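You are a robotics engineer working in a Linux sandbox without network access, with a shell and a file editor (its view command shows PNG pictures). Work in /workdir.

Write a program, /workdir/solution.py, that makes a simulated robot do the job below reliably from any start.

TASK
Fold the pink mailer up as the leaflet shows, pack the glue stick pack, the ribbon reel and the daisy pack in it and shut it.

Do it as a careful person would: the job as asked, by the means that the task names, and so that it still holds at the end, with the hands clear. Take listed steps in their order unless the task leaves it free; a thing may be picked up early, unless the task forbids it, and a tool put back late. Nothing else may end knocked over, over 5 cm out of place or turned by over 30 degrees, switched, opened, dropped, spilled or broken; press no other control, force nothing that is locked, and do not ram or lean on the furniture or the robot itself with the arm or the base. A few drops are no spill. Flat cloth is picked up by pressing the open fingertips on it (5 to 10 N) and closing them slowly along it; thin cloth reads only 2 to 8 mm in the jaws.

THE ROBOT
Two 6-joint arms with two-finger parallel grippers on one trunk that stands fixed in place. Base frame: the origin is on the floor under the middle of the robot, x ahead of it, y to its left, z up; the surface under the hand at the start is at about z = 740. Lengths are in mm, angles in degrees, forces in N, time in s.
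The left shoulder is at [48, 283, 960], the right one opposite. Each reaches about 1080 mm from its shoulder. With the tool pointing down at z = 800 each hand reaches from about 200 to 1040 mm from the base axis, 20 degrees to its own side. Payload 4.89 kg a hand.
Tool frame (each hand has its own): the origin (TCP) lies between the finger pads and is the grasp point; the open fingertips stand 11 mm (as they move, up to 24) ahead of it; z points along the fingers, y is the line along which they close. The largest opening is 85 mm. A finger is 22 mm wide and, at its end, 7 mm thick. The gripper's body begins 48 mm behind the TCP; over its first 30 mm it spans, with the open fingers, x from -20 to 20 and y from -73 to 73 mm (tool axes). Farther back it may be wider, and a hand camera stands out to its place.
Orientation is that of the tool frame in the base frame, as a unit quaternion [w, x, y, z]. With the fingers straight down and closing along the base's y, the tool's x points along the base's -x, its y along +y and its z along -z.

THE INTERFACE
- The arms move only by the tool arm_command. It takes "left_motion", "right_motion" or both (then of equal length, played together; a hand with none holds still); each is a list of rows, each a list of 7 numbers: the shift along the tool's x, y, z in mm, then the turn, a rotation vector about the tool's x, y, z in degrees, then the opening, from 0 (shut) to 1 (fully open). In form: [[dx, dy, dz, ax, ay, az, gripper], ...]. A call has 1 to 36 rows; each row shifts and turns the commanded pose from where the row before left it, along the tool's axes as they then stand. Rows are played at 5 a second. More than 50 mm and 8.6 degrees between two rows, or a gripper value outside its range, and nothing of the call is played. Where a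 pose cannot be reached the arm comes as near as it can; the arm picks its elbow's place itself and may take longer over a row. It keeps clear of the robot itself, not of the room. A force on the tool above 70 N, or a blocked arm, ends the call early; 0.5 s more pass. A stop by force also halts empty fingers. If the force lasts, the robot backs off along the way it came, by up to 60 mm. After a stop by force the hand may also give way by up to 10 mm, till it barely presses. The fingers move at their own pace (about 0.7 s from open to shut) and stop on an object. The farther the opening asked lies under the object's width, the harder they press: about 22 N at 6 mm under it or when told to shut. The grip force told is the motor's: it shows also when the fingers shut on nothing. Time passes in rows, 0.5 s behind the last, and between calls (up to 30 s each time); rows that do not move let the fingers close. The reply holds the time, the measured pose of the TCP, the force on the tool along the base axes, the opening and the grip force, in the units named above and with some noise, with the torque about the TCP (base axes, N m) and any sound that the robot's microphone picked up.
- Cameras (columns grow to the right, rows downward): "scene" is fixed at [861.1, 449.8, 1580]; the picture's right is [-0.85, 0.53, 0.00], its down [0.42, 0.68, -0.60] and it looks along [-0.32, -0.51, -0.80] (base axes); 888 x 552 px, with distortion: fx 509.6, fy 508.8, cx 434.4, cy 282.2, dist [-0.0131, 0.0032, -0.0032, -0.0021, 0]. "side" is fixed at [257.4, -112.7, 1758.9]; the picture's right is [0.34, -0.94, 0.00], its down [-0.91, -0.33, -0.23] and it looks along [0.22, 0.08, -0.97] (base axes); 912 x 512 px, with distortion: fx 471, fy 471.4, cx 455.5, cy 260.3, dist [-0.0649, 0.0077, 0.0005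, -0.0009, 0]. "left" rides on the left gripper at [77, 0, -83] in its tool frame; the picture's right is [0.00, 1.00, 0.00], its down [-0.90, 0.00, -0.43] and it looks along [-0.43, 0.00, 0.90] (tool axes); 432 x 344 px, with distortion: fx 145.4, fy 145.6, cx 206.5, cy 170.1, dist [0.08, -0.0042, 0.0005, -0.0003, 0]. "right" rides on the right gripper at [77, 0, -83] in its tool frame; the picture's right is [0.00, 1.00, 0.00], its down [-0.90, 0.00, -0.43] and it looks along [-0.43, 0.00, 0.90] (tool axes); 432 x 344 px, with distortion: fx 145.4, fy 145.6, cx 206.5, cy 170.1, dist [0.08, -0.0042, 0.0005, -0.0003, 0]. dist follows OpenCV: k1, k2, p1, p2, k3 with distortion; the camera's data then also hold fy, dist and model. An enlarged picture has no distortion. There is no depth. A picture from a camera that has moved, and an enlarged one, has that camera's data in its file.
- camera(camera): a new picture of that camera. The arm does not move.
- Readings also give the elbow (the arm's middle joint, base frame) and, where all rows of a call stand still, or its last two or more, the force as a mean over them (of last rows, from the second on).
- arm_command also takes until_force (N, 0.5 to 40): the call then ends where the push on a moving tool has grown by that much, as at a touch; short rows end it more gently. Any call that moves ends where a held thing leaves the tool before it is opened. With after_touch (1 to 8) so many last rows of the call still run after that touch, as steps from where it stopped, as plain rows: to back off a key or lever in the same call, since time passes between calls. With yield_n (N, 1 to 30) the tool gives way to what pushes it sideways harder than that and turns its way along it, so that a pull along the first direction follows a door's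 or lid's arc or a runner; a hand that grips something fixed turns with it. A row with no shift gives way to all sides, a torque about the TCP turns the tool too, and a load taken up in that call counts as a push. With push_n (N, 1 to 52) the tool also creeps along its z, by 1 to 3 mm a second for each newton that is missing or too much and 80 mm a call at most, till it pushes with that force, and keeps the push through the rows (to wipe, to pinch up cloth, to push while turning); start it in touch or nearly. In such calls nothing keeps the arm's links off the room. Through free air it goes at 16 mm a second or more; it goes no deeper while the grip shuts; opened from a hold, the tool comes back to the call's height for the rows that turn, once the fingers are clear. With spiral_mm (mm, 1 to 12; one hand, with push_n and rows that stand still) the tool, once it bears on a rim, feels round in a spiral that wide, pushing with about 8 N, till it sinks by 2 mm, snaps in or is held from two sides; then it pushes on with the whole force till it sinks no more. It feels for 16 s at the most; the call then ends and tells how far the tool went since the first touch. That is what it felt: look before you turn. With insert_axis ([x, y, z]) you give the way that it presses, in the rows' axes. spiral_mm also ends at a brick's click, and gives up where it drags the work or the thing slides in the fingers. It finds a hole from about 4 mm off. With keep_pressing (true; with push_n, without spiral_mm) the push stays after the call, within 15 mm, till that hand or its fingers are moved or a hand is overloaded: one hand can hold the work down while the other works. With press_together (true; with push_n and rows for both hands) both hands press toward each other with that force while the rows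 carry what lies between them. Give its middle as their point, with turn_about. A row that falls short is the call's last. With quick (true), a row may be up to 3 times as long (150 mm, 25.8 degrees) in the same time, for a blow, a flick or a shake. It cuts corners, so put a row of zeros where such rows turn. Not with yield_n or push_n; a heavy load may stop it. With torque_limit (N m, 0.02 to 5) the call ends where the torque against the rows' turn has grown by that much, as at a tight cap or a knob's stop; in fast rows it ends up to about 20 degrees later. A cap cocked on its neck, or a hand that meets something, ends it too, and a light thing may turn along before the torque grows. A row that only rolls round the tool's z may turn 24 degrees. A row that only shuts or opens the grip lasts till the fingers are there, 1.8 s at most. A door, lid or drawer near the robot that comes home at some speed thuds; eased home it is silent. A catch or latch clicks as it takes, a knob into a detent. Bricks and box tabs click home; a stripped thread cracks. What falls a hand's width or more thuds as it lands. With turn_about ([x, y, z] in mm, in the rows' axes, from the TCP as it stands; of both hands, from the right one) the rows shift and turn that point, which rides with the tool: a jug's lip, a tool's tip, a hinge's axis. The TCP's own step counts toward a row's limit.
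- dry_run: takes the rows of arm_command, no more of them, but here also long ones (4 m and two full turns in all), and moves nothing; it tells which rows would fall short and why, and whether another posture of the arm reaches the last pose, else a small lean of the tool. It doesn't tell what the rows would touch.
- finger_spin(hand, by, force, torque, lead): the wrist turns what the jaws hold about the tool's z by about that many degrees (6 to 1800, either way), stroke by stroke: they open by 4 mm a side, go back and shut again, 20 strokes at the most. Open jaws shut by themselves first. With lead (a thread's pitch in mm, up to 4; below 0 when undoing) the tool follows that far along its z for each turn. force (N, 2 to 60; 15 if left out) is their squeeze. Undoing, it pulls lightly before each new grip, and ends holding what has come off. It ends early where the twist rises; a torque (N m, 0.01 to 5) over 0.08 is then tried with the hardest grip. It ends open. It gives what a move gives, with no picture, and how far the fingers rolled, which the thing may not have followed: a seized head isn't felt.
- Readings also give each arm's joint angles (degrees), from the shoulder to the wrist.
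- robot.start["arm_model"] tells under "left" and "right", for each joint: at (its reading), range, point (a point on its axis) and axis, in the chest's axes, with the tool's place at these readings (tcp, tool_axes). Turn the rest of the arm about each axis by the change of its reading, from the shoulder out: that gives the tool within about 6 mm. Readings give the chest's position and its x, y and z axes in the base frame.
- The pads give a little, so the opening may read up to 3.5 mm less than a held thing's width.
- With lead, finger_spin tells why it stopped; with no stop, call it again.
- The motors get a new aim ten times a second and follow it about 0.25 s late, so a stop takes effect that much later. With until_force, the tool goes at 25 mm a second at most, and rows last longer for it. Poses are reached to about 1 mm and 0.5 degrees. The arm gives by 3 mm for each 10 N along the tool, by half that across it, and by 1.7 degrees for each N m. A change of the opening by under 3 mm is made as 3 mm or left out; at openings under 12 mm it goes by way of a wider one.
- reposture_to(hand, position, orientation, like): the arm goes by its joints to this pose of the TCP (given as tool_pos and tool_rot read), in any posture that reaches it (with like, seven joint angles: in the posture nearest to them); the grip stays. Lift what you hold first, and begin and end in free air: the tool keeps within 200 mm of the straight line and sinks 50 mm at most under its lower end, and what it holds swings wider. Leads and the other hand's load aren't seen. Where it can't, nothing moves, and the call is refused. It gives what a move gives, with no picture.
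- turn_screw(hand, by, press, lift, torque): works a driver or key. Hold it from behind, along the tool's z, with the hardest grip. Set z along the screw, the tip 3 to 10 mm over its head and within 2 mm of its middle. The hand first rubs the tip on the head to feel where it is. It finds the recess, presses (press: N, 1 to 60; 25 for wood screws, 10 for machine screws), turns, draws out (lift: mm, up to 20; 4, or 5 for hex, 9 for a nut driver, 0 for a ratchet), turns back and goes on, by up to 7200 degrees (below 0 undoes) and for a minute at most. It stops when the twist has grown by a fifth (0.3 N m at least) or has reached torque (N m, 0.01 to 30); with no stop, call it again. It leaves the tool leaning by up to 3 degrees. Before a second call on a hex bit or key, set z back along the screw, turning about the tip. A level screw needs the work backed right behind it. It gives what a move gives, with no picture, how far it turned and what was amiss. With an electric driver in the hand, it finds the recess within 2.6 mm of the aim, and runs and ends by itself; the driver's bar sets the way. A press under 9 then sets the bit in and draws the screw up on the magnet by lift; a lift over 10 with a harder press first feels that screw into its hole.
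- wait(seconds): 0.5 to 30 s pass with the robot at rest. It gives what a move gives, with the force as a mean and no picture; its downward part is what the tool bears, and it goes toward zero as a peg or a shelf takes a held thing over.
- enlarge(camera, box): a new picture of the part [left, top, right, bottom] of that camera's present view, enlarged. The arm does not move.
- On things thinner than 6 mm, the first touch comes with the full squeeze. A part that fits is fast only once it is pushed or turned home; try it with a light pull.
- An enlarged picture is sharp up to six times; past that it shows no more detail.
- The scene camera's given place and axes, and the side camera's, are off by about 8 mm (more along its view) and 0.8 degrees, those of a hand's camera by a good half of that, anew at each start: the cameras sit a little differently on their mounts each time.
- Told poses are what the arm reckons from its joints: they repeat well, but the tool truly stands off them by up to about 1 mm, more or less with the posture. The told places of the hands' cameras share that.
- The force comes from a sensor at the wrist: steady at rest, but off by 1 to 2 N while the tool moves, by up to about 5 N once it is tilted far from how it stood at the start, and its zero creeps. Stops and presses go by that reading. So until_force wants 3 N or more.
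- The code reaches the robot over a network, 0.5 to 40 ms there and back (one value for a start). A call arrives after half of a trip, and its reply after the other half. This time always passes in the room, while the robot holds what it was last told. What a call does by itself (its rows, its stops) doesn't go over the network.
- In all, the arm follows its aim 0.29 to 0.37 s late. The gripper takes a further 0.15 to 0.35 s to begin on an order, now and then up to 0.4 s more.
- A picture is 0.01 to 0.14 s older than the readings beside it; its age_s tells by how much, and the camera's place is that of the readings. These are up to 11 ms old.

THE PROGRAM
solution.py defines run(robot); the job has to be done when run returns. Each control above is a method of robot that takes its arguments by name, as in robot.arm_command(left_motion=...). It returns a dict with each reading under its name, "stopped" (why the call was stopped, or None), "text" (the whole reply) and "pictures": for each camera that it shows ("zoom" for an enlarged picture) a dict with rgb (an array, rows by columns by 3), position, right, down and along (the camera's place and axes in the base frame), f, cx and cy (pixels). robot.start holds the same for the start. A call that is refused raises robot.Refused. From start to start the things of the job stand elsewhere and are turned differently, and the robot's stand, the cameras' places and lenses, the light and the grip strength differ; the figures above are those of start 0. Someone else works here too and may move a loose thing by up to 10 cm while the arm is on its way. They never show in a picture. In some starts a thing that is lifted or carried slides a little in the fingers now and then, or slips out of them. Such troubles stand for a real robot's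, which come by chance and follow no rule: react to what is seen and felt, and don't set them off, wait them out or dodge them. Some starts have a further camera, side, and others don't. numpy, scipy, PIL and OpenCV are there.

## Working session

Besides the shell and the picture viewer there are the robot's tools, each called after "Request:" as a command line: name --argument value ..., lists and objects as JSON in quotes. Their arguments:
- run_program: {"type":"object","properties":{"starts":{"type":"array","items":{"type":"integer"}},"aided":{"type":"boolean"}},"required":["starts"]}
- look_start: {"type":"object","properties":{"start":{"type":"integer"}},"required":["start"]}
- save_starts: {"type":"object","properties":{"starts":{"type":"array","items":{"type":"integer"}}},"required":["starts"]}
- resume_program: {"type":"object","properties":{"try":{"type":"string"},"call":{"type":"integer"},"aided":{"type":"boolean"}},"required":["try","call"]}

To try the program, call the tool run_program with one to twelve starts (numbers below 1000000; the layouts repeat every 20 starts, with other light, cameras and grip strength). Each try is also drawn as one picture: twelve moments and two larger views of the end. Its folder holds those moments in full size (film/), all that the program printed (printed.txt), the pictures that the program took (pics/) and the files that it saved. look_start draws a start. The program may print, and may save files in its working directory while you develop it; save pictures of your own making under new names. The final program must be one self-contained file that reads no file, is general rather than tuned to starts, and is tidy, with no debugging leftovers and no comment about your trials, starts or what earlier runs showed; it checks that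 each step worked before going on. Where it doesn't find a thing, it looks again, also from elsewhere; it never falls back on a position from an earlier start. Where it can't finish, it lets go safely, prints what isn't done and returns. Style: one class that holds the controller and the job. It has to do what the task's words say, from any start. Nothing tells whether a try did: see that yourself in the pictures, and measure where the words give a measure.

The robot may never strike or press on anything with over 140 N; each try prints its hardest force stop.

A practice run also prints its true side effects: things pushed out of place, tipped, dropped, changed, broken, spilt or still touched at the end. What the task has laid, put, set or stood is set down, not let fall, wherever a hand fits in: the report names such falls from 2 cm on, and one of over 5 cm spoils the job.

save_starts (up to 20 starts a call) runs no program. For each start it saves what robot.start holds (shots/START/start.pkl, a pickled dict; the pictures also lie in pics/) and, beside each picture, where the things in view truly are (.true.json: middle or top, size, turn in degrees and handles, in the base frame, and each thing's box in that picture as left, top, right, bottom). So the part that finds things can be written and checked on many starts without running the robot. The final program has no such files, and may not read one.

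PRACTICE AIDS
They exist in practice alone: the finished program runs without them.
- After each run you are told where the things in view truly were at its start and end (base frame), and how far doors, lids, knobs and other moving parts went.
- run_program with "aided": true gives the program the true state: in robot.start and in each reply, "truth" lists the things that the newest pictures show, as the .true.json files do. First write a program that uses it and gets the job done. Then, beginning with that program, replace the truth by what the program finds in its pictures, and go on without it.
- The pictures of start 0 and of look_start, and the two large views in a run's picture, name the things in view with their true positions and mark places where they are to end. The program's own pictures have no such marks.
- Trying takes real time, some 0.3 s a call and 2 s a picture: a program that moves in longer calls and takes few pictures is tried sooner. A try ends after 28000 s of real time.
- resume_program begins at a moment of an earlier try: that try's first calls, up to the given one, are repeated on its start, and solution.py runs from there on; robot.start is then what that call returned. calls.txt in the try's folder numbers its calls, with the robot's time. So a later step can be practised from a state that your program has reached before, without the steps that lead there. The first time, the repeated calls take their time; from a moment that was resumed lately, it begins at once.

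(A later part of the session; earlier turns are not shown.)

View /workdir/v/g.jpg

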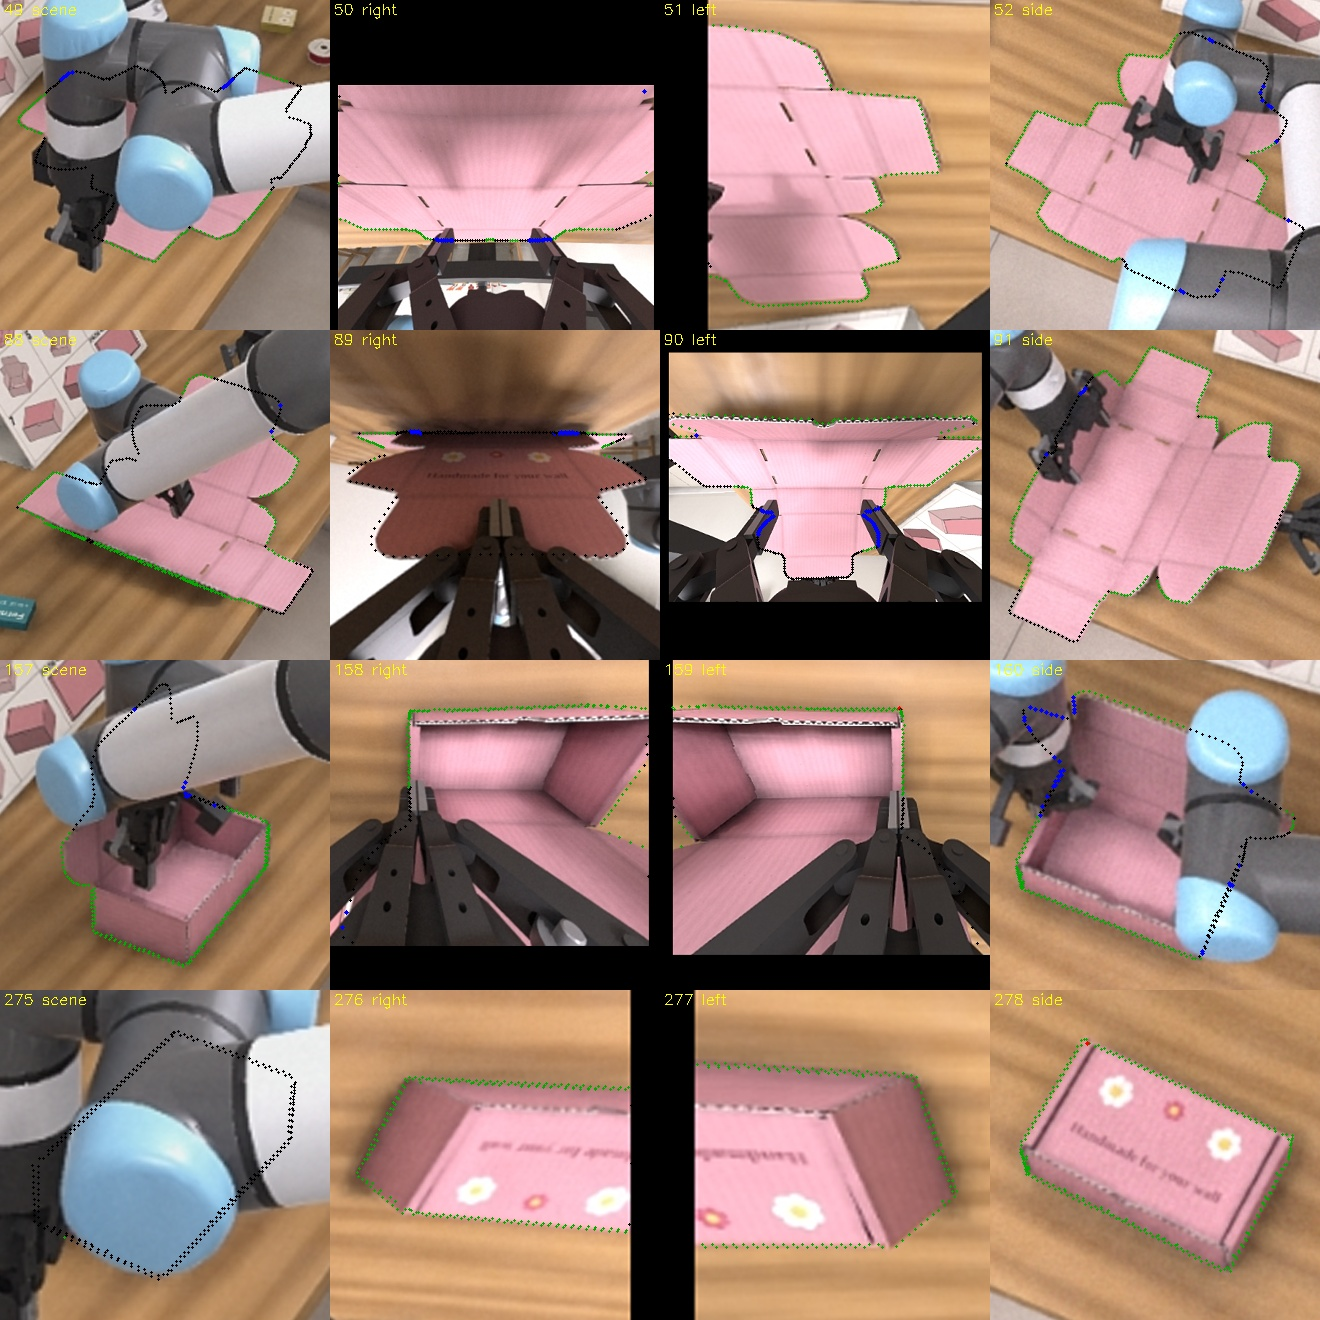

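```bash
cd /workdir && wc -l src/* && cat build.sh last.sh && cat src/a_geo.py
```

```text
  209 src/a_geo.py
  190 src/b_vis.py
   59 src/c_goods.py
  137 src/d_ctl.py
  657 src/e_job.py
    4 src/f_run.py
   18 src/x_collect.py
   76 src/z_dev.py
 1350 total
#!/bin/bash
# build.sh final | dev [extra]
cd /workdir/src
if [ "$1" = final ]; then cat a_geo.py b_vis.py c_goods.py d_ctl.py e_job.py f_run.py > ../solution.py
else cat a_geo.py b_vis.py $(ls c_goods.py 2>/dev/null) d_ctl.py $(ls e_job.py 2>/dev/null) z_dev.py ${2:-f_run.py} > ../solution.py; fi
cd ..; python3 -m py_compile solution.py && wc -l solution.py
#!/bin/bash
cat $(ls -d /workdir/runs/* | tail -${1:-1} | head -1)/log.txt
"""Folds the pink mailer, packs the three goods into it and shuts it.

Mailer frame: the origin is on the table under the middle of the base panel, X runs along the
base's length, Y toward the lid and Z up.  A pose is (x, y, yaw) in the robot's base frame.
Lengths are in mm, angles in degrees.
"""
import re

import cv2
import numpy as np
from scipy.optimize import least_squares
from scipy.spatial import cKDTree
from scipy.spatial.transform import Rotation

X, Y, Z = np.eye(3)
TABLE = 740.0
SIDE = {"left": 1, "right": -1}
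OTHER = {"left": "right", "right": "left"}
STROKE = 85.0
FIRST_JOINT = np.array([60.0, 420.0])      # of the left arm; the right one mirrors it
GOODS = {"glue stick pack": (105, 46, 16), "ribbon reel": (52, 52, 18), "daisy pack": (55, 55, 18)}
PACKED = {"glue stick pack": (0, 0, 3), "ribbon reel": (-35, 0, 19), "daisy pack": (33, 0, 19)}
UPRIGHT_REACH = 860.0                      # from the first joint, with the fingers straight down
LID_HINGE = np.array([0, 56.5, 64.5])
LID_LENGTH = 109.6
CREASE_RANGES = {"front": (0, 97), "back": (0, 105), "outer": (0, 97), "lid": (-40, 97), "flap": (0, 97), "wing": (0, 97)}
AROUND = ((1, 0), (0, 1), (-1, 0), (0, -1))


# ---------------------------------------------------------------- geometry

def sin(angle):
    return np.sin(np.radians(angle))


def cos(angle):
    return np.cos(np.radians(angle))


def wrap(angle):
    return (angle + 180) % 360 - 180


def unit(v):
    return np.asarray(v, float) / np.linalg.norm(v)


def rot(axis, angle):
    return Rotation.from_rotvec(unit(axis) * np.radians(angle)).as_matrix()


def frame(z, x):
    """Tool axes with the fingers along z and the camera toward x."""
    z = unit(z)
    x = unit(x - z * (x @ z))
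    return np.column_stack([x, np.cross(z, x), z])


def lean(toward, angle, camera):
    """Tool axes for fingers that point down, with the body leaning toward a level direction."""
    return frame(-Z * cos(angle) - unit(toward) * sin(angle), camera)


def finger_reach(opening):
    """How far the fingertips stand ahead of the TCP."""
    def swing(half):
        return np.sqrt(57.15 ** 2 - (half - 5.1) ** 2)
    return 11 + 0.95 * (swing(STROKE * opening / 2) - swing(STROKE / 2))


def against(point, normal, axes, half=5.0):
    """Where the shut fingertips' middle is when they just touch a plane from its normal's side."""
    return point + normal * (11 * abs(normal @ axes[:, 0]) + half * abs(normal @ axes[:, 1]))


def unrolled(hand, position, z):
    """Tool axes at a TCP position and finger direction with the last joint at zero."""
    w = (position - 242 * z)[:2] - FIRST_JOINT * [1, SIDE[hand]]
    a = np.arctan2(w[1], w[0]) + SIDE[hand] * np.arcsin(min(1, 134 / np.linalg.norm(w)))
    return frame(z, np.cross([-np.sin(a), np.cos(a), 0], z))


def roll_of(hand, position, axes):
    local = unrolled(hand, position, axes[:, 2]).T @ axes
    return np.degrees(np.arctan2(local[1, 0], local[0, 0]))


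def steps_between(start, end, step, turn):
    angle = np.degrees(Rotation.from_matrix(start[1].T @ end[1]).magnitude())
    return int(np.ceil(max(np.linalg.norm(end[0] - start[0]) / step, angle / turn, 1)))


def straight(start, end, count):
    """Waypoints in even steps from one waypoint to another."""
    turn = Rotation.from_matrix(start[1].T @ end[1]).as_rotvec()
    return [(start[0] + (end[0] - start[0]) * t, start[1] @ Rotation.from_rotvec(turn * t).as_matrix(), end[2])
            for t in np.arange(1, count + 1) / count]


def swung(hand, start, end):
    """Waypoints from one waypoint to another that roll the way the last joint allows."""
    first, last = roll_of(hand, *start[:2]), roll_of(hand, *end[:2])
    angle = abs(last - first) + np.degrees(np.arccos(np.clip(start[1][:, 2] @ end[1][:, 2], -1, 1)))
    count = int(np.ceil(max(np.linalg.norm(end[0] - start[0]) / 45, angle / 7.5, 1)))
    path = []
    for t in np.arange(1, count + 1) / count:
        position = start[0] + (end[0] - start[0]) * t
        axes = unrolled(hand, position, unit(start[1][:, 2] * (1 - t) + end[1][:, 2] * t))
        path.append((position, axes @ rot(Z, first + (last - first) * t), end[2]))
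    return path


def command_rows(start, path):
    """The rows of arm_command that lead from one waypoint through others."""
    return [[float(v) for v in (*(a[1].T @ (b[0] - a[0])),
                                *Rotation.from_matrix(a[1].T @ b[1]).as_rotvec(degrees=True), b[2])]
            for a, b in zip([start] + path, path)]


def place(pose, points):
    """Points of the mailer's frame in the base frame."""
    return np.asarray(points, float) @ rot(Z, pose[2]).T + [pose[0], pose[1], TABLE]


def poses_between(start, end):
    """Poses that take the mailer from one pose to another, turning about the blank's middle."""
    turn = wrap(end[2] - start[2])
    a, b = place(start, 60 * Y), place(end, 60 * Y)
    count = int(max(abs(turn) / 6, np.linalg.norm(b - a) / 25)) + 1
    poses = []
    for t in np.arange(1, count + 1) / count:
        yaw = start[2] + turn * t
        poses.append(np.r_[(a + (b - a) * t - rot(Z, yaw) @ (60 * Y))[:2], yaw])
    return poses


def stretch(hand, point):
    """Level distance of a point from the hand's first joint."""
    return np.linalg.norm(np.asarray(point)[..., :2] - FIRST_JOINT * [1, SIDE[hand]], axis=-1)


def along_lid(angle):
    """Direction from hinge to free edge of a panel that is turned forward from upright."""
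    return np.array([0, -sin(angle), cos(angle)])


# ---------------------------------------------------------------- the mailer's panels

def mailer_panels():
    """For each panel: parent, a point and the axis of its crease, and its outline when flat."""
    def mirrored(half):
        return half + [(-x, y) for x, y in half[::-1]]

    notch = [(10 * cos(a), -119.4 + 10 * sin(a)) for a in (75, 45, 20, 0)]
    panels = {
        "base": (None, None, None, mirrored([(98.3, -56.5), (98.3, 56.5)])),
        "front": ("base", (0, -56.5), -X, mirrored(notch + [(95, -119.4), (95, -56.5)])),
        "back": ("base", (0, 56.5), X, mirrored([(95, 56.5), (95, 119.4)])),
        "lid": ("back", (0, 119.4), X, mirrored([(87, 119.4), (87, 229)])),
        "flap": ("lid", (0, 229), X, mirrored([(82.5, 229), (82.5, 268), (76, 280), (64, 286)]))}
    ear = [(95, 59), (147, 59), (147, 102), (122, 116), (95, 117)]
    wing = [(87, 122), (101, 124), (121, 139.5), (134.5, 157), (140.6, 172), (140.6, 204), (87, 223)]
    sides = {
        "front ear": ("front", 95, [(x, -y) for x, y in ear]),
        "back ear": ("back", 95, ear),
        "outer": ("base", 98.3, [(98.3, -58), (161.3, -58), (161.3, 58), (98.3, 58)]),
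        "top": ("{} outer", 161.3, [(161.3, -55), (168, -55), (168, 55), (161.3, 55)]),
        "inner": ("{} top", 168, [(168, -54), (229, -51), (229, 51), (168, 54)]),
        "wing": ("lid", 87, wing)}
    for hand, sign in SIDE.items():
        for name, (parent, crease, outline) in sides.items():
            panels[f"{hand} {name}"] = (parent.format(hand), (-sign * crease, 0), sign * Y,
                                        [(-sign * x, y) for x, y in outline])
    return panels


def rim(outline, spacing):
    """Points along a polygon, with the outward normals there."""
    corners = np.array(outline, float)
    following = np.roll(corners, -1, 0)
    way = np.sign(np.sum(corners[:, 0] * following[:, 1] - corners[:, 1] * following[:, 0]))
    points, normals = [], []
    for a, b in zip(corners, following):
        count = max(1, round(np.linalg.norm(b - a) / spacing))
        points += [a + (b - a) * (i + 0.5) / count for i in range(count)]
        normals += [way * unit([b[1] - a[1], a[0] - b[0]])] * count
    return np.array(points), np.array(normals)


PANELS = mailer_panels()
RIMS = {name: rim(panel[3], 6) for name, panel in PANELS.items()}
PANEL_ENDS = np.cumsum([len(points) for points, _ in RIMS.values()])[:-1]


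def mailer_rims(angles):
    """Rim points of all panels at these crease angles, their outward and their face normals."""
    frames, points, outward, faces = {}, [], [], []
    for name, (parent, crease, axis, _) in PANELS.items():
        turn, shift = np.eye(3), np.zeros(3)
        if parent:
            fold, centre = rot(axis, angles.get(name, 0)), np.array([*crease, 1.5])
            turn, shift = frames[parent]
            turn, shift = turn @ fold, shift + turn @ (centre - fold @ centre)
        frames[name] = turn, shift
        flat, normals = RIMS[name]
        points.append(flat @ turn[:, :2].T + 1.5 * turn[:, 2] + shift)
        outward.append(normals @ turn[:, :2].T)
        faces.append(np.tile(turn[:, 2], (len(flat), 1)))
    return np.vstack(points), np.vstack(outward), np.vstack(faces)
```

```bash
cd /workdir && cat src/b_vis.py src/c_goods.py
```

```text
# ---------------------------------------------------------------- pictures

def make_view(name, picture, mount, error):
    """A picture with its camera, and maps that tell card (+1) from wood (-1)."""
    view = {key: np.asarray(picture[key], float) for key in ("position", "right", "down", "along")}
    view.update(name=name, mount=mount, error=error, rgb=np.asarray(picture["rgb"], np.float32),
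                focal=np.array([picture["f"], picture.get("fy", picture["f"])]),
                centre=np.array([picture["cx"], picture["cy"]]),
                dist=np.asarray(picture["dist"] if "dist" in picture else np.zeros(5), float))
    r, g, b = np.moveaxis(np.log(cv2.GaussianBlur(view["rgb"], (0, 0), 0.6) + 8), 2, 0)
    lit = r > np.log(70)
    view["blue"] = b - g
    view["pale"] = (lit & (b - g > -0.15) & ((r - g > 0.13) | (r > np.log(240)))).astype(np.float32)
    view["wood"] = (lit & (b - g < -0.17) & (r - g > 0.05)).astype(np.float32)
    view["card"] = (lit & (b - g > -0.1) & (r - g > 0.12 - 2 * np.maximum(0, b - g))) - view["wood"]
    return view


def camera_of(view, error=None):
    """The camera's place and axes, corrected by a shift and a turn on its mount."""
    error = view["error"] if error is None else error
    turn = Rotation.from_rotvec(view["mount"] @ np.radians(error[3:])).as_matrix()
    return (view["position"] + view["mount"] @ error[:3],
            turn @ np.column_stack([view["right"], view["down"], view["along"]]))


def project(view, points, error=None):
    """Pixels of points of the base frame, and whether each lies before the lens."""
    eye, axes = camera_of(view, error)
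    local = (points - eye) @ axes
    x, y = np.moveaxis(local[..., :2] / np.maximum(local[..., 2:], 10), -1, 0)
    r2 = x * x + y * y
    ahead = (local[..., 2] > 10) & (r2 < 4)
    shrink = np.sqrt(4 / np.maximum(r2, 4))
    x, y, r2 = x * shrink, y * shrink, np.minimum(r2, 4)
    k1, k2, p1, p2, k3 = view["dist"]
    radial = 1 + r2 * (k1 + r2 * (k2 + r2 * k3))
    bent = np.stack([x * radial + 2 * p1 * x * y + p2 * (r2 + 2 * x * x),
                     y * radial + p1 * (r2 + 2 * y * y) + 2 * p2 * x * y], -1)
    return bent * view["focal"] + view["centre"], ahead


def sample(image, pixels):
    """Values of an image at a two-dimensional array of pixels; zero outside it."""
    return cv2.remap(image, pixels.astype(np.float32), None, cv2.INTER_LINEAR)


def grid(xs, ys, height):
    """Level points at a height over the table, in rows along x and columns along y."""
    return np.stack([*np.meshgrid(xs, ys, indexing="ij"), np.full((len(xs), len(ys)), TABLE + height)], -1)


def from_above(view, key, points):
    """One of a view's maps as it looks on a level grid."""
    pixels, ahead = project(view, points)
    return sample(view[key], np.where(ahead[..., None], pixels, -9))


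def facing(view, pose, rims, error=None):
    """The rims of the card's faces that are turned to the camera, in the base frame."""
    points, faces = place(pose, rims[0]), rims[2] @ rot(Z, pose[2]).T
    toward = np.sum((view["position"] - points) * faces, 1, keepdims=True)
    return points + 1.5 * faces * np.tanh(toward / 10)


def silhouette(view, pose, rims):
    """Mask of the pixels that the mailer would cover."""
    mask = np.zeros(view["blue"].shape, np.uint8)
    pixels, _ = project(view, facing(view, pose, rims))
    for panel in np.split(np.round(pixels * 8).astype(np.int32), PANEL_ENDS):
        cv2.fillPoly(mask, [panel], 1, shift=3)
    return cv2.morphologyEx(mask, cv2.MORPH_CLOSE, np.ones((3, 3), np.uint8)).astype(np.float32)


def contour(view, pose, rims):
    """Which rim points lie on the silhouette's border: indices, pixels, normals, pixels per mm."""
    points, turn = facing(view, pose, rims), rot(Z, pose[2])
    pixels, ahead = project(view, points)
    tangent = project(view, points + np.cross(rims[2], rims[1]) @ turn.T)[0] - pixels
    normals = tangent[:, ::-1] * [1, -1] / (np.linalg.norm(tangent, axis=1, keepdims=True) + 1e-9)
    outward = project(view, points + rims[1] @ turn.T)[0] - pixels
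    normals *= np.sign(np.sum(normals * outward, 1, keepdims=True))
    cover = sample(silhouette(view, pose, rims), pixels[:, None] + normals[:, None] * np.c_[[-3, 2.5, 5]])
    index = np.flatnonzero(ahead & (cover[:, 0] > 0.9) & (cover[:, 1:].max(1) < 0.1))
    scale = view["focal"][0] / ((points[index] - view["position"]) @ view["along"])
    return index, pixels[index], normals[index], scale


def card_edges(view, pose, rims, reach):
    """Steps from card to wood within some mm of the border: indices, pixels, normals, pixels per mm."""
    index, pixels, normals, scale = contour(view, pose, rims)
    if not len(index):
        return index, pixels, normals, scale
    steps = np.arange(-20, 20.1, 0.5)
    line = pixels[:, None] + normals[:, None] * steps[:, None]
    blue, pale, wood = (sample(view[key], line) for key in ("blue", "pale", "wood"))
    inside, outside = np.roll(blue, 4, 1), np.roll(blue, -4, 1)
    level = blue - (inside + outside) / 2
    after = np.roll(level, -1, 1)
    crossing = ((level >= 0) & (after < 0) & (inside - outside > 0.12) & (np.roll(pale, 5, 1) > 0.7)
                & (np.roll(wood, -6, 1) > 0.7) & (abs(steps) <= np.clip(reach * scale, 1.5, 16)[:, None]))
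    best = np.argmin(np.where(crossing, abs(steps), 99), 1)
    rows = np.flatnonzero(crossing.any(1))
    a, b = level[rows, best[rows]], after[rows, best[rows]]
    found = pixels[rows] + normals[rows] * (steps[best[rows]] + 0.5 * a / (a - b))[:, None]
    return index[rows], found, normals[rows], scale[rows]


def search_mailer(views, pose, angles, span, turn):
    """The pose, within some mm and degrees of a guess, that best covers the card in the views."""
    rims = mailer_rims(angles)
    for step, turn_step in ((20, 10), (6, 3)):
        shifts = np.arange(-(span // step), span // step + 1) * step
        offsets = grid(shifts, shifts, -TABLE).reshape(-1, 1, 3)
        yaws = pose[2] + np.arange(-(turn // turn_step), turn // turn_step + 1) * turn_step
        scores = np.zeros((len(yaws), len(offsets)))
        for view in views:
            index = contour(view, pose, rims)[0][::2] if angles else FLAT_BORDER
            card = cv2.GaussianBlur(view["card"], (0, 0), 1.5)
            for i, yaw in enumerate(yaws if len(index) else []):
                for way in (-1, 1):
                    points = place([*pose[:2], yaw], rims[0][index] + way * (step / 2 + 3) * rims[1][index])
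                    pixels, ahead = project(view, points + offsets)
                    scores[i] -= way * np.sum(sample(card, pixels) * ahead, 1)
        i, j = np.unravel_index(np.argmax(scores - 0.01 * np.linalg.norm(offsets[:, 0], axis=1)), scores.shape)
        pose, span, turn = np.array([*(pose[:2] + offsets[j, 0, :2]), yaws[i]]), 18, 9
    return pose


def search_angle(views, pose, angles, name, choices):
    """The angle of one crease at which the mailer best covers the card in the views."""
    def cover(angle):
        rims = mailer_rims({**angles, name: angle})
        return sum(np.sum(silhouette(view, pose, rims) * view["card"]) for view in views)
    return max(choices, key=lambda angle: cover(angle) - abs(angle - angles.get(name, 0)))


def fit_mailer(views, pose, angles, creases=(), cameras=()):
    """Fits the pose, the named creases and the named cameras' mounts to the card's edges."""
    guess = np.r_[pose, [angles.get(name, 0) for name in creases], np.zeros(6 * len(cameras))]
    mounts = [[4.5] * 3 + [0.45] * 3 if name in SIDE else [9] * 3 + [0.8] * 3 for name in cameras]
    spread = np.r_[20, 20, 8, [12] * len(creases), np.ravel(mounts)]

    def unpack(x):
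        errors = dict(zip(cameras, x[3 + len(creases):].reshape(-1, 6)))
        return x[:3], {**angles, **dict(zip(creases, x[3:]))}, errors

    def residuals(x):
        at, folds, errors = unpack(x)
        rims = mailer_rims(folds) if creases else start_rims
        parts = [0.5 * (x - guess) / spread]
        for view, (index, found, normals, _) in zip(views, edges):
            pixels, _ = project(view, facing(view, at, [r[index] for r in rims]), errors.get(view["name"]))
            parts.append(0.7 * np.sum((pixels - found) * normals, 1))
        return np.concatenate(parts)

    x = guess
    for reach in (18, 9, 4):
        start_rims = mailer_rims(unpack(x)[1])
        edges = [card_edges(view, x[:3], start_rims, reach) for view in views]
        x = least_squares(residuals, x, loss="cauchy", f_scale=reach / 6, x_scale=spread, max_nfev=12).x
        for view in views:
            view["error"] = unpack(x)[2].get(view["name"], view["error"])
    return unpack(x)[:2]


def agreement(views, pose, angles):
    """How many border points the views confirm, and their share of those that can be judged."""
    rims, confirmed, denied = mailer_rims(angles), 0, 0
    for view in views:
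        index, pixels, normals, scale = contour(view, pose, rims)
        if len(index):
            offsets = normals * (2.5 + 3 * scale)[:, None]
            inside, outside = sample(view["card"], np.stack([pixels - offsets, pixels + offsets]))
            confirmed += np.sum((inside > 0.5) & (outside < -0.5))
            denied += np.sum((inside < -0.5) | (outside > 0.5))
    return confirmed, confirmed / max(1, confirmed + denied)


def flat_border():
    """Indices of rim points on the flat blank's outer border."""
    points, outward, _ = mailer_rims({})
    polygons = [np.float32(panel[3]) for panel in PANELS.values()]
    return np.flatnonzero([all(cv2.pointPolygonTest(polygon, tuple(p), False) < 0 for polygon in polygons)
                           for p in (points + 10 * outward)[:, :2]])[::3]


FLAT_BORDER = flat_border()


def top_outline(name):
    """Points round the top face of one of the goods, with their outward normals."""
    a, b = np.array(GOODS[name][:2]) / 2
    if name == "ribbon reel":
        return rim([(a * cos(angle), b * sin(angle)) for angle in range(0, 360, 5)], 2)
    return rim([(a, b), (-a, b), (-a, -b), (a, -b)], 2)


def rim_on_table(name, pose):
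    return top_outline(name)[0] @ rot(Z, pose[2])[:2, :2].T + pose[:2]


def spot(view, name, centre, span, cell):
    """How well, from 0 to 1, and in what pose a thing's top face is seen within some mm of a point."""
    xs, ys = (c + np.arange(-s - 70, s + 70, cell) for c, s in zip(centre, np.broadcast_to(span, 2)))
    points = grid(xs, ys, GOODS[name][2])
    r, g, b = np.moveaxis(np.log(cv2.GaussianBlur(from_above(view, "rgb", points), (0, 0), 1) + 8), 2, 0)
    slope = np.array(np.gradient(b, cell))
    slope /= np.sqrt(np.sum(slope ** 2, 0) + 0.015 ** 2)
    coloured = g - r > 0.1 if name == "glue stick pack" else (abs(g - r) < 0.17) & (g > np.log(80))
    size = int(30 / cell)
    likely = ((cv2.blur(np.float32(coloured), (size, size)) > 0.6)
              & (cv2.blur(from_above(view, "wood", points), (4 * size, 4 * size)) > 0.15))
    outline, normals = top_outline(name)
    yaws = {"ribbon reel": [0], "daisy pack": np.arange(0, 90, 2 * cell)}.get(name, np.arange(0, 180, 1.5 * cell))
    best, reach = (0, None), int(60 / cell)
    for yaw in yaws if likely.any() else []:
        turn = rot(Z, yaw)[:2, :2]
        steps, inward = np.round(turn @ outline.T / cell).astype(int), -turn @ normals.T
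        score = 0
        for axis in (0, 1):
            kernel = np.zeros((2 * reach + 1,) * 2, np.float32)
            np.add.at(kernel, tuple(steps + reach), inward[axis])
            score = score + (cv2.filter2D(slope[axis], -1, kernel) * likely)[reach:-reach, reach:-reach]
        i, j = np.add(np.unravel_index(np.argmax(score), score.shape), reach)
        quality = np.mean(np.sum(slope[:, i + steps[0], j + steps[1]] * inward, 0).clip(0) ** 4)
        if quality > best[0]:
            best = quality, np.array([xs[i], ys[j], yaw])
    return best


def table_top(views, pose):
    """The table's near edge, where the things at its far side begin, and points well within its free top."""
    points = grid(np.arange(200, 1200, 5), np.arange(-800, 800, 5), 0)
    free = np.max([from_above(view, "wood", points) for view in views if view["name"] in SIDE], 0) > 0.5
    free = free.astype(np.uint8)
    blank = (place(pose, mailer_rims({})[0]) - points[0, 0])[:, 1::-1] / 5
    cv2.fillConvexPoly(free, cv2.convexHull(np.round(blank).astype(np.int32)), 1)
    free = cv2.morphologyEx(free, cv2.MORPH_OPEN, np.ones((7, 7), np.uint8))
    outline = max(cv2.findContours(free, cv2.RETR_EXTERNAL, cv2.CHAIN_APPROX_NONE)[0], key=cv2.contourArea)
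    free = cv2.drawContours(np.zeros_like(free), [outline], 0, 1, cv2.FILLED)
    free = cv2.morphologyEx(free, cv2.MORPH_CLOSE, np.ones((19, 19), np.uint8))
    xs, ys = points[:, 0, 0], points[0, :, 1]
    near = np.percentile(xs[np.argmax(free[:, abs(ys) < 400], 0)], 60)
    far = np.percentile(xs[::-1][np.argmax(free[::-1, abs(ys) < 250], 0)], 10)
    inner = (5 * cv2.distanceTransform(free, cv2.DIST_L2, 5) > 75) & (points[..., 0] < far - 60)
    return near, far, points[::3, ::3][inner[::3, ::3]][:, :2]
```

```bash
cd /workdir && cat src/d_ctl.py src/f_run.py src/z_dev.py
```

```text
class MailerJob:
    """The controller of both arms and the job.

    A waypoint is (TCP position, tool axes, opening) in the base frame.  A step that fails
    raises RuntimeError.
    """

    def __init__(self, robot):
        self.robot = robot
        self.reading = robot.start
        self.aim = {hand: (*self.measured(hand), min(1.0, self.width(hand) / STROKE)) for hand in SIDE}
        self.crept = set()
        self.heard = ""
        self.errors = {name: np.zeros(6) for name in robot.start["pictures"]}
        self.pose = np.array([620.0, 0.0, 0.0])
        self.angles = {}
        self.goods = {}
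        self.near = self.far = self.free = None
        self.holder = self.helper = None
        self.carried = None

    # ------------------------------------------------------------ readings

    def take(self, reply):
        self.reading = reply
        self.heard += str(reply.get("heard", ""))
        return reply

    def measured(self, hand):
        w, *xyz = self.reading[f"{hand}_tool_rot"]
        return np.array(self.reading[f"{hand}_tool_pos"], float), Rotation.from_quat([*xyz, w]).as_matrix()

    def width(self, hand):
        return self.reading[f"{hand}_width"]

    def force(self, hand):
        return np.array(self.reading.get(f"{hand}_mean force", self.reading[f"{hand}_contact_force"]), float)

    def local(self, point):
        """A point of the base frame in the mailer's frame."""
        return (point - place(self.pose, [0, 0, 0])) @ rot(Z, self.pose[2])

    def tip(self, hand, offset=0):
        """Where the fingertips are, in the mailer's frame."""
        position, axes = self.measured(hand)
        return self.local(position + axes @ (finger_reach(self.width(hand) / STROKE) * Z + offset))

    # ------------------------------------------------------------ motion

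    def at(self, tip, axes, opening=0.0, offset=0):
        """The waypoint for a place of the fingertips and tool axes in the mailer's frame."""
        axes = rot(Z, self.pose[2]) @ axes
        return place(self.pose, tip) - axes @ (finger_reach(opening) * Z + offset), axes, opening

    def shifted(self, hand, shift=0, back=0, opening=None):
        """The hand's aim, shifted in the base frame and drawn back along the fingers."""
        position, axes, now = self.aim[hand]
        return position + shift - back * axes[:, 2], axes, now if opening is None else opening

    def parked(self, hand):
        return np.array([450, 410 * SIDE[hand], 1000.0]), frame(-Z, -X), 0.0

    def resync(self, hand):
        self.aim[hand] = (*self.measured(hand), self.aim[hand][2])
        self.crept.discard(hand)

    def move(self, paths, step=40, turn=8, hold=0, **options):
        """Takes hands in straight lines through their waypoints, then holds still for some rows."""
        paths = {hand: path if isinstance(path, list) else [path] for hand, path in paths.items()}
        rows = {hand: [self.aim[hand]] for hand in paths}
        for i in range(max(map(len, paths.values()))):
            legs = {hand: (rows[hand][-1], path[min(i, len(path) - 1)]) for hand, path in paths.items()}
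            count = max(steps_between(*leg, step, turn) for leg in legs.values())
            for hand, leg in legs.items():
                rows[hand] += straight(*leg, count)
        hold = max(hold, any(hand in self.crept for hand in paths))
        rows = {hand: path[1:] + path[-1:] * hold for hand, path in rows.items()}
        done = self.play({hand: path[:36] for hand, path in rows.items()}, options)
        rest = {hand: path[done:] for hand, path in rows.items() if done is not None and path[done:]}
        if rest:
            self.move(rest, 49.5, 8.55, **options)

    def play(self, rows, options):
        """One arm_command.  Gives the number of rows played, or None after a touch that was asked for."""
        motions = {f"{hand}_motion": command_rows(self.aim[hand], path) for hand, path in rows.items()}
        reply = self.take(self.robot.arm_command(**motions, **options))
        count = len(next(iter(rows.values())))
        stopped = reply["stopped"] or next((key for key in reply if "out of reach" in key), None)
        if stopped:
            row = re.search(r"row (\d+)", stopped)
            count = min(count, int(row.group(1))) if row else count
        self.aim.update({hand: path[count - 1] for hand, path in rows.items()})
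        if stopped:
            for hand in SIDE:
                self.resync(hand)
            if "held thing left" in stopped:
                return count - 1
            if "until_force" in options and "as much as was asked" in stopped:
                return None
            raise RuntimeError(stopped)
        for hand in rows:
            if "push_n" in options:
                position, axes = self.measured(hand)
                give = axes @ (self.force(hand) @ axes * [0.22, 0.22, 0.33])
                self.aim[hand] = position - give, axes, self.aim[hand][2]
                self.crept.add(hand)
            elif hand in self.crept and np.linalg.norm(self.force(hand)) < 2.5:
                self.resync(hand)
        return count

    def travel(self, paths, hold=0):
        """Like move, for long ways through free air."""
        routes = {}
        for hand, path in paths.items():
            path = path if isinstance(path, list) else [path]
            routes[hand] = [p for leg in zip([self.aim[hand]] + path, path) for p in swung(hand, *leg)]
        self.move(routes, 49, 8.5, hold)

    def press(self, hand, force, way=-Z, rows=5, **options):
        """Creeps along a direction of the mailer's frame until the hand pushes with this force."""
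        axis = self.aim[hand][1].T @ rot(Z, self.pose[2]) @ unit(way)
        self.play({hand: [self.aim[hand]] * (rows + 1)}, dict(options, push_n=force, insert_axis=axis.tolist()))

    def wait(self, seconds):
        self.take(self.robot.wait(seconds=seconds))

    # ------------------------------------------------------------ looking

    def view(self, name, picture=None):
        picture = picture or self.robot.camera(camera=name)["pictures"][name]
        mount = self.measured(name)[1] if name in SIDE else np.eye(3)
        return make_view(name, picture, mount, self.errors[name])

    def look(self):
        return [self.view(name) for name in self.errors]


def run(robot):
    MailerJob(robot).run()


import sys as _sys, time as _time, json as _json, pickle as _pickle
np.set_printoptions(suppress=True, precision=1, linewidth=200)
_log = open("log.txt", "w")
def log(*a):
    _log.write(" ".join(str(x) for x in a) + "\n"); _log.flush()
_print = print
def print(*a):
    log("PRINT", *a); _print(*a)
_Job = MailerJob
def _ab(n): return "".join(w[0] for w in n.split()).upper()
class MailerJob(_Job):
    def __init__(s, robot):
        s.th = {}; s.n = 0; s.was = {}; s.shots = []; s.first = None
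        _Job.__init__(s, robot); s.upd(robot.start)
    def upd(s, r):
        for t in r.get("truth") or []:
            old = s.th.get(t["name"])
            if old and t["name"] in GOODS and np.linalg.norm(np.subtract(old["centre"], t["centre"])) > 15: log("     ~", t["name"], t["centre"], t.get("tilt"))
            s.th[t["name"]] = t
    def take(s, r):
        s.n += 1; s.upd(r)
        extra = {k: v for k, v in r.items() if not any(k.endswith(e) for e in ("tool_pos", "tool_rot", "_force", "mean force", "moment", "width", "angles", "elbow", "z of"))
                 and k not in ("t", "text", "pictures", "truth", "chest position", "chest axes", "stopped", "stops so far") and "still pressing" not in k and "hardest press" not in k}
        if extra: log("     *", str(extra).replace("; the commanded pose is now the measured one", "")[:200])
        return _Job.take(s, r)
    def view(s, name, picture=None):
        if picture is None:
            r = s.robot.camera(camera=name); s.n += 1; s.upd(r); picture = r["pictures"][name]
        v = _Job.view(s, name, picture)
        s.shots.append(dict(n=s.n, name=name, mount=v["mount"], error=v["error"].copy(), pose=s.pose.copy(), angles=dict(s.angles), truth=dict(s.th), where=s.where()))
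        _pickle.dump(s.shots, open("shots.pkl", "wb"))
        return v
    def where(s):
        f = _sys._getframe(1); o = []
        while f:
            n = f.f_code.co_name
            if n in _Job.__dict__ and n not in ("move", "play", "travel", "press", "take", "view", "look", "run", "__init__", "locate"): o.append(f"{n}:{f.f_lineno}")
            f = f.f_back
        return o[0] if o else ""
    def state(s):
        m = s.th.get("pink mailer")
        if not m: return ""
        c = s.local(np.array(m["centre"], float))
        now = {_ab(n[12:]): round(t["now"]) for n, t in s.th.items() if "now" in t}
        o = f" box {c[0]:.0f},{c[1]:.0f},{c[2]:.0f},{wrap(m['yaw'] - s.pose[2]):.0f}d" + (f",t{m['tilt']}" if m.get("tilt") else "")
        o += "".join(f" {k}={v}" for k, v in sorted(now.items()) if abs(v - s.was.get(k, 0)) > 1)
        s.was.update({k: v for k, v in now.items() if abs(v - s.was.get(k, 0)) > 1})
        return o
    def play(s, rows, options):
        try:
            return _Job.play(s, rows, options)
        finally:
            f = lambda v: ",".join(f"{x:.0f}" for x in v); o = f"[{s.n}] {s.where()}"
            for h in rows:
                F = s.force(h) @ rot(Z, s.pose[2]); e = s.measured(h)[0] - s.aim[h][0]
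                o += f" |{h[0]} {f(s.tip(h))}" + (f" F{f(F)}" if np.linalg.norm(F) > 3 else "") + (f" e{np.linalg.norm(e):.0f}" if np.linalg.norm(e) > 2 else "") + (f" w{s.width(h):.1f}" if s.width(h) > .5 else "")
            log(o + s.state())
    def locate(s, *creases, views=None):
        before = s.pose.copy(); views = views or s.look(); t0 = _time.process_time(); r = "FAIL"
        try:
            r = _Job.locate(s, *creases, views=views); return r
        finally:
            a = agreement(views, s.pose, s.angles); now = {_ab(n[12:]): round(t["now"]) for n, t in s.th.items() if "now" in t}
            log(f"  LOC {s.where()} moved {r if r == 'FAIL' else round(r, 1)} pose", s.pose, f"agree {a[0]} {a[1]:.2f}", {c: round(s.angles.get(c, 0)) for c in creases}, s.state(), f"{_time.process_time() - t0:.0f}s")
    def sight(s, hand, name):
        r = _Job.sight(s, hand, name); t = s.th.get(name)
        log("  SIGHT", name, r, s.goods[name], t and (t["centre"], t["yaw"])); return r
    def survey(s):
        _Job.survey(s); log("  SURVEY", s.pose, s.near, s.far, s.goods, s.state())
    def run(s):
        t0 = _time.time()
        try: _Job.run(s)
        finally:
            log("END t", s.reading["t"], "real", round(_time.time() - t0))
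```

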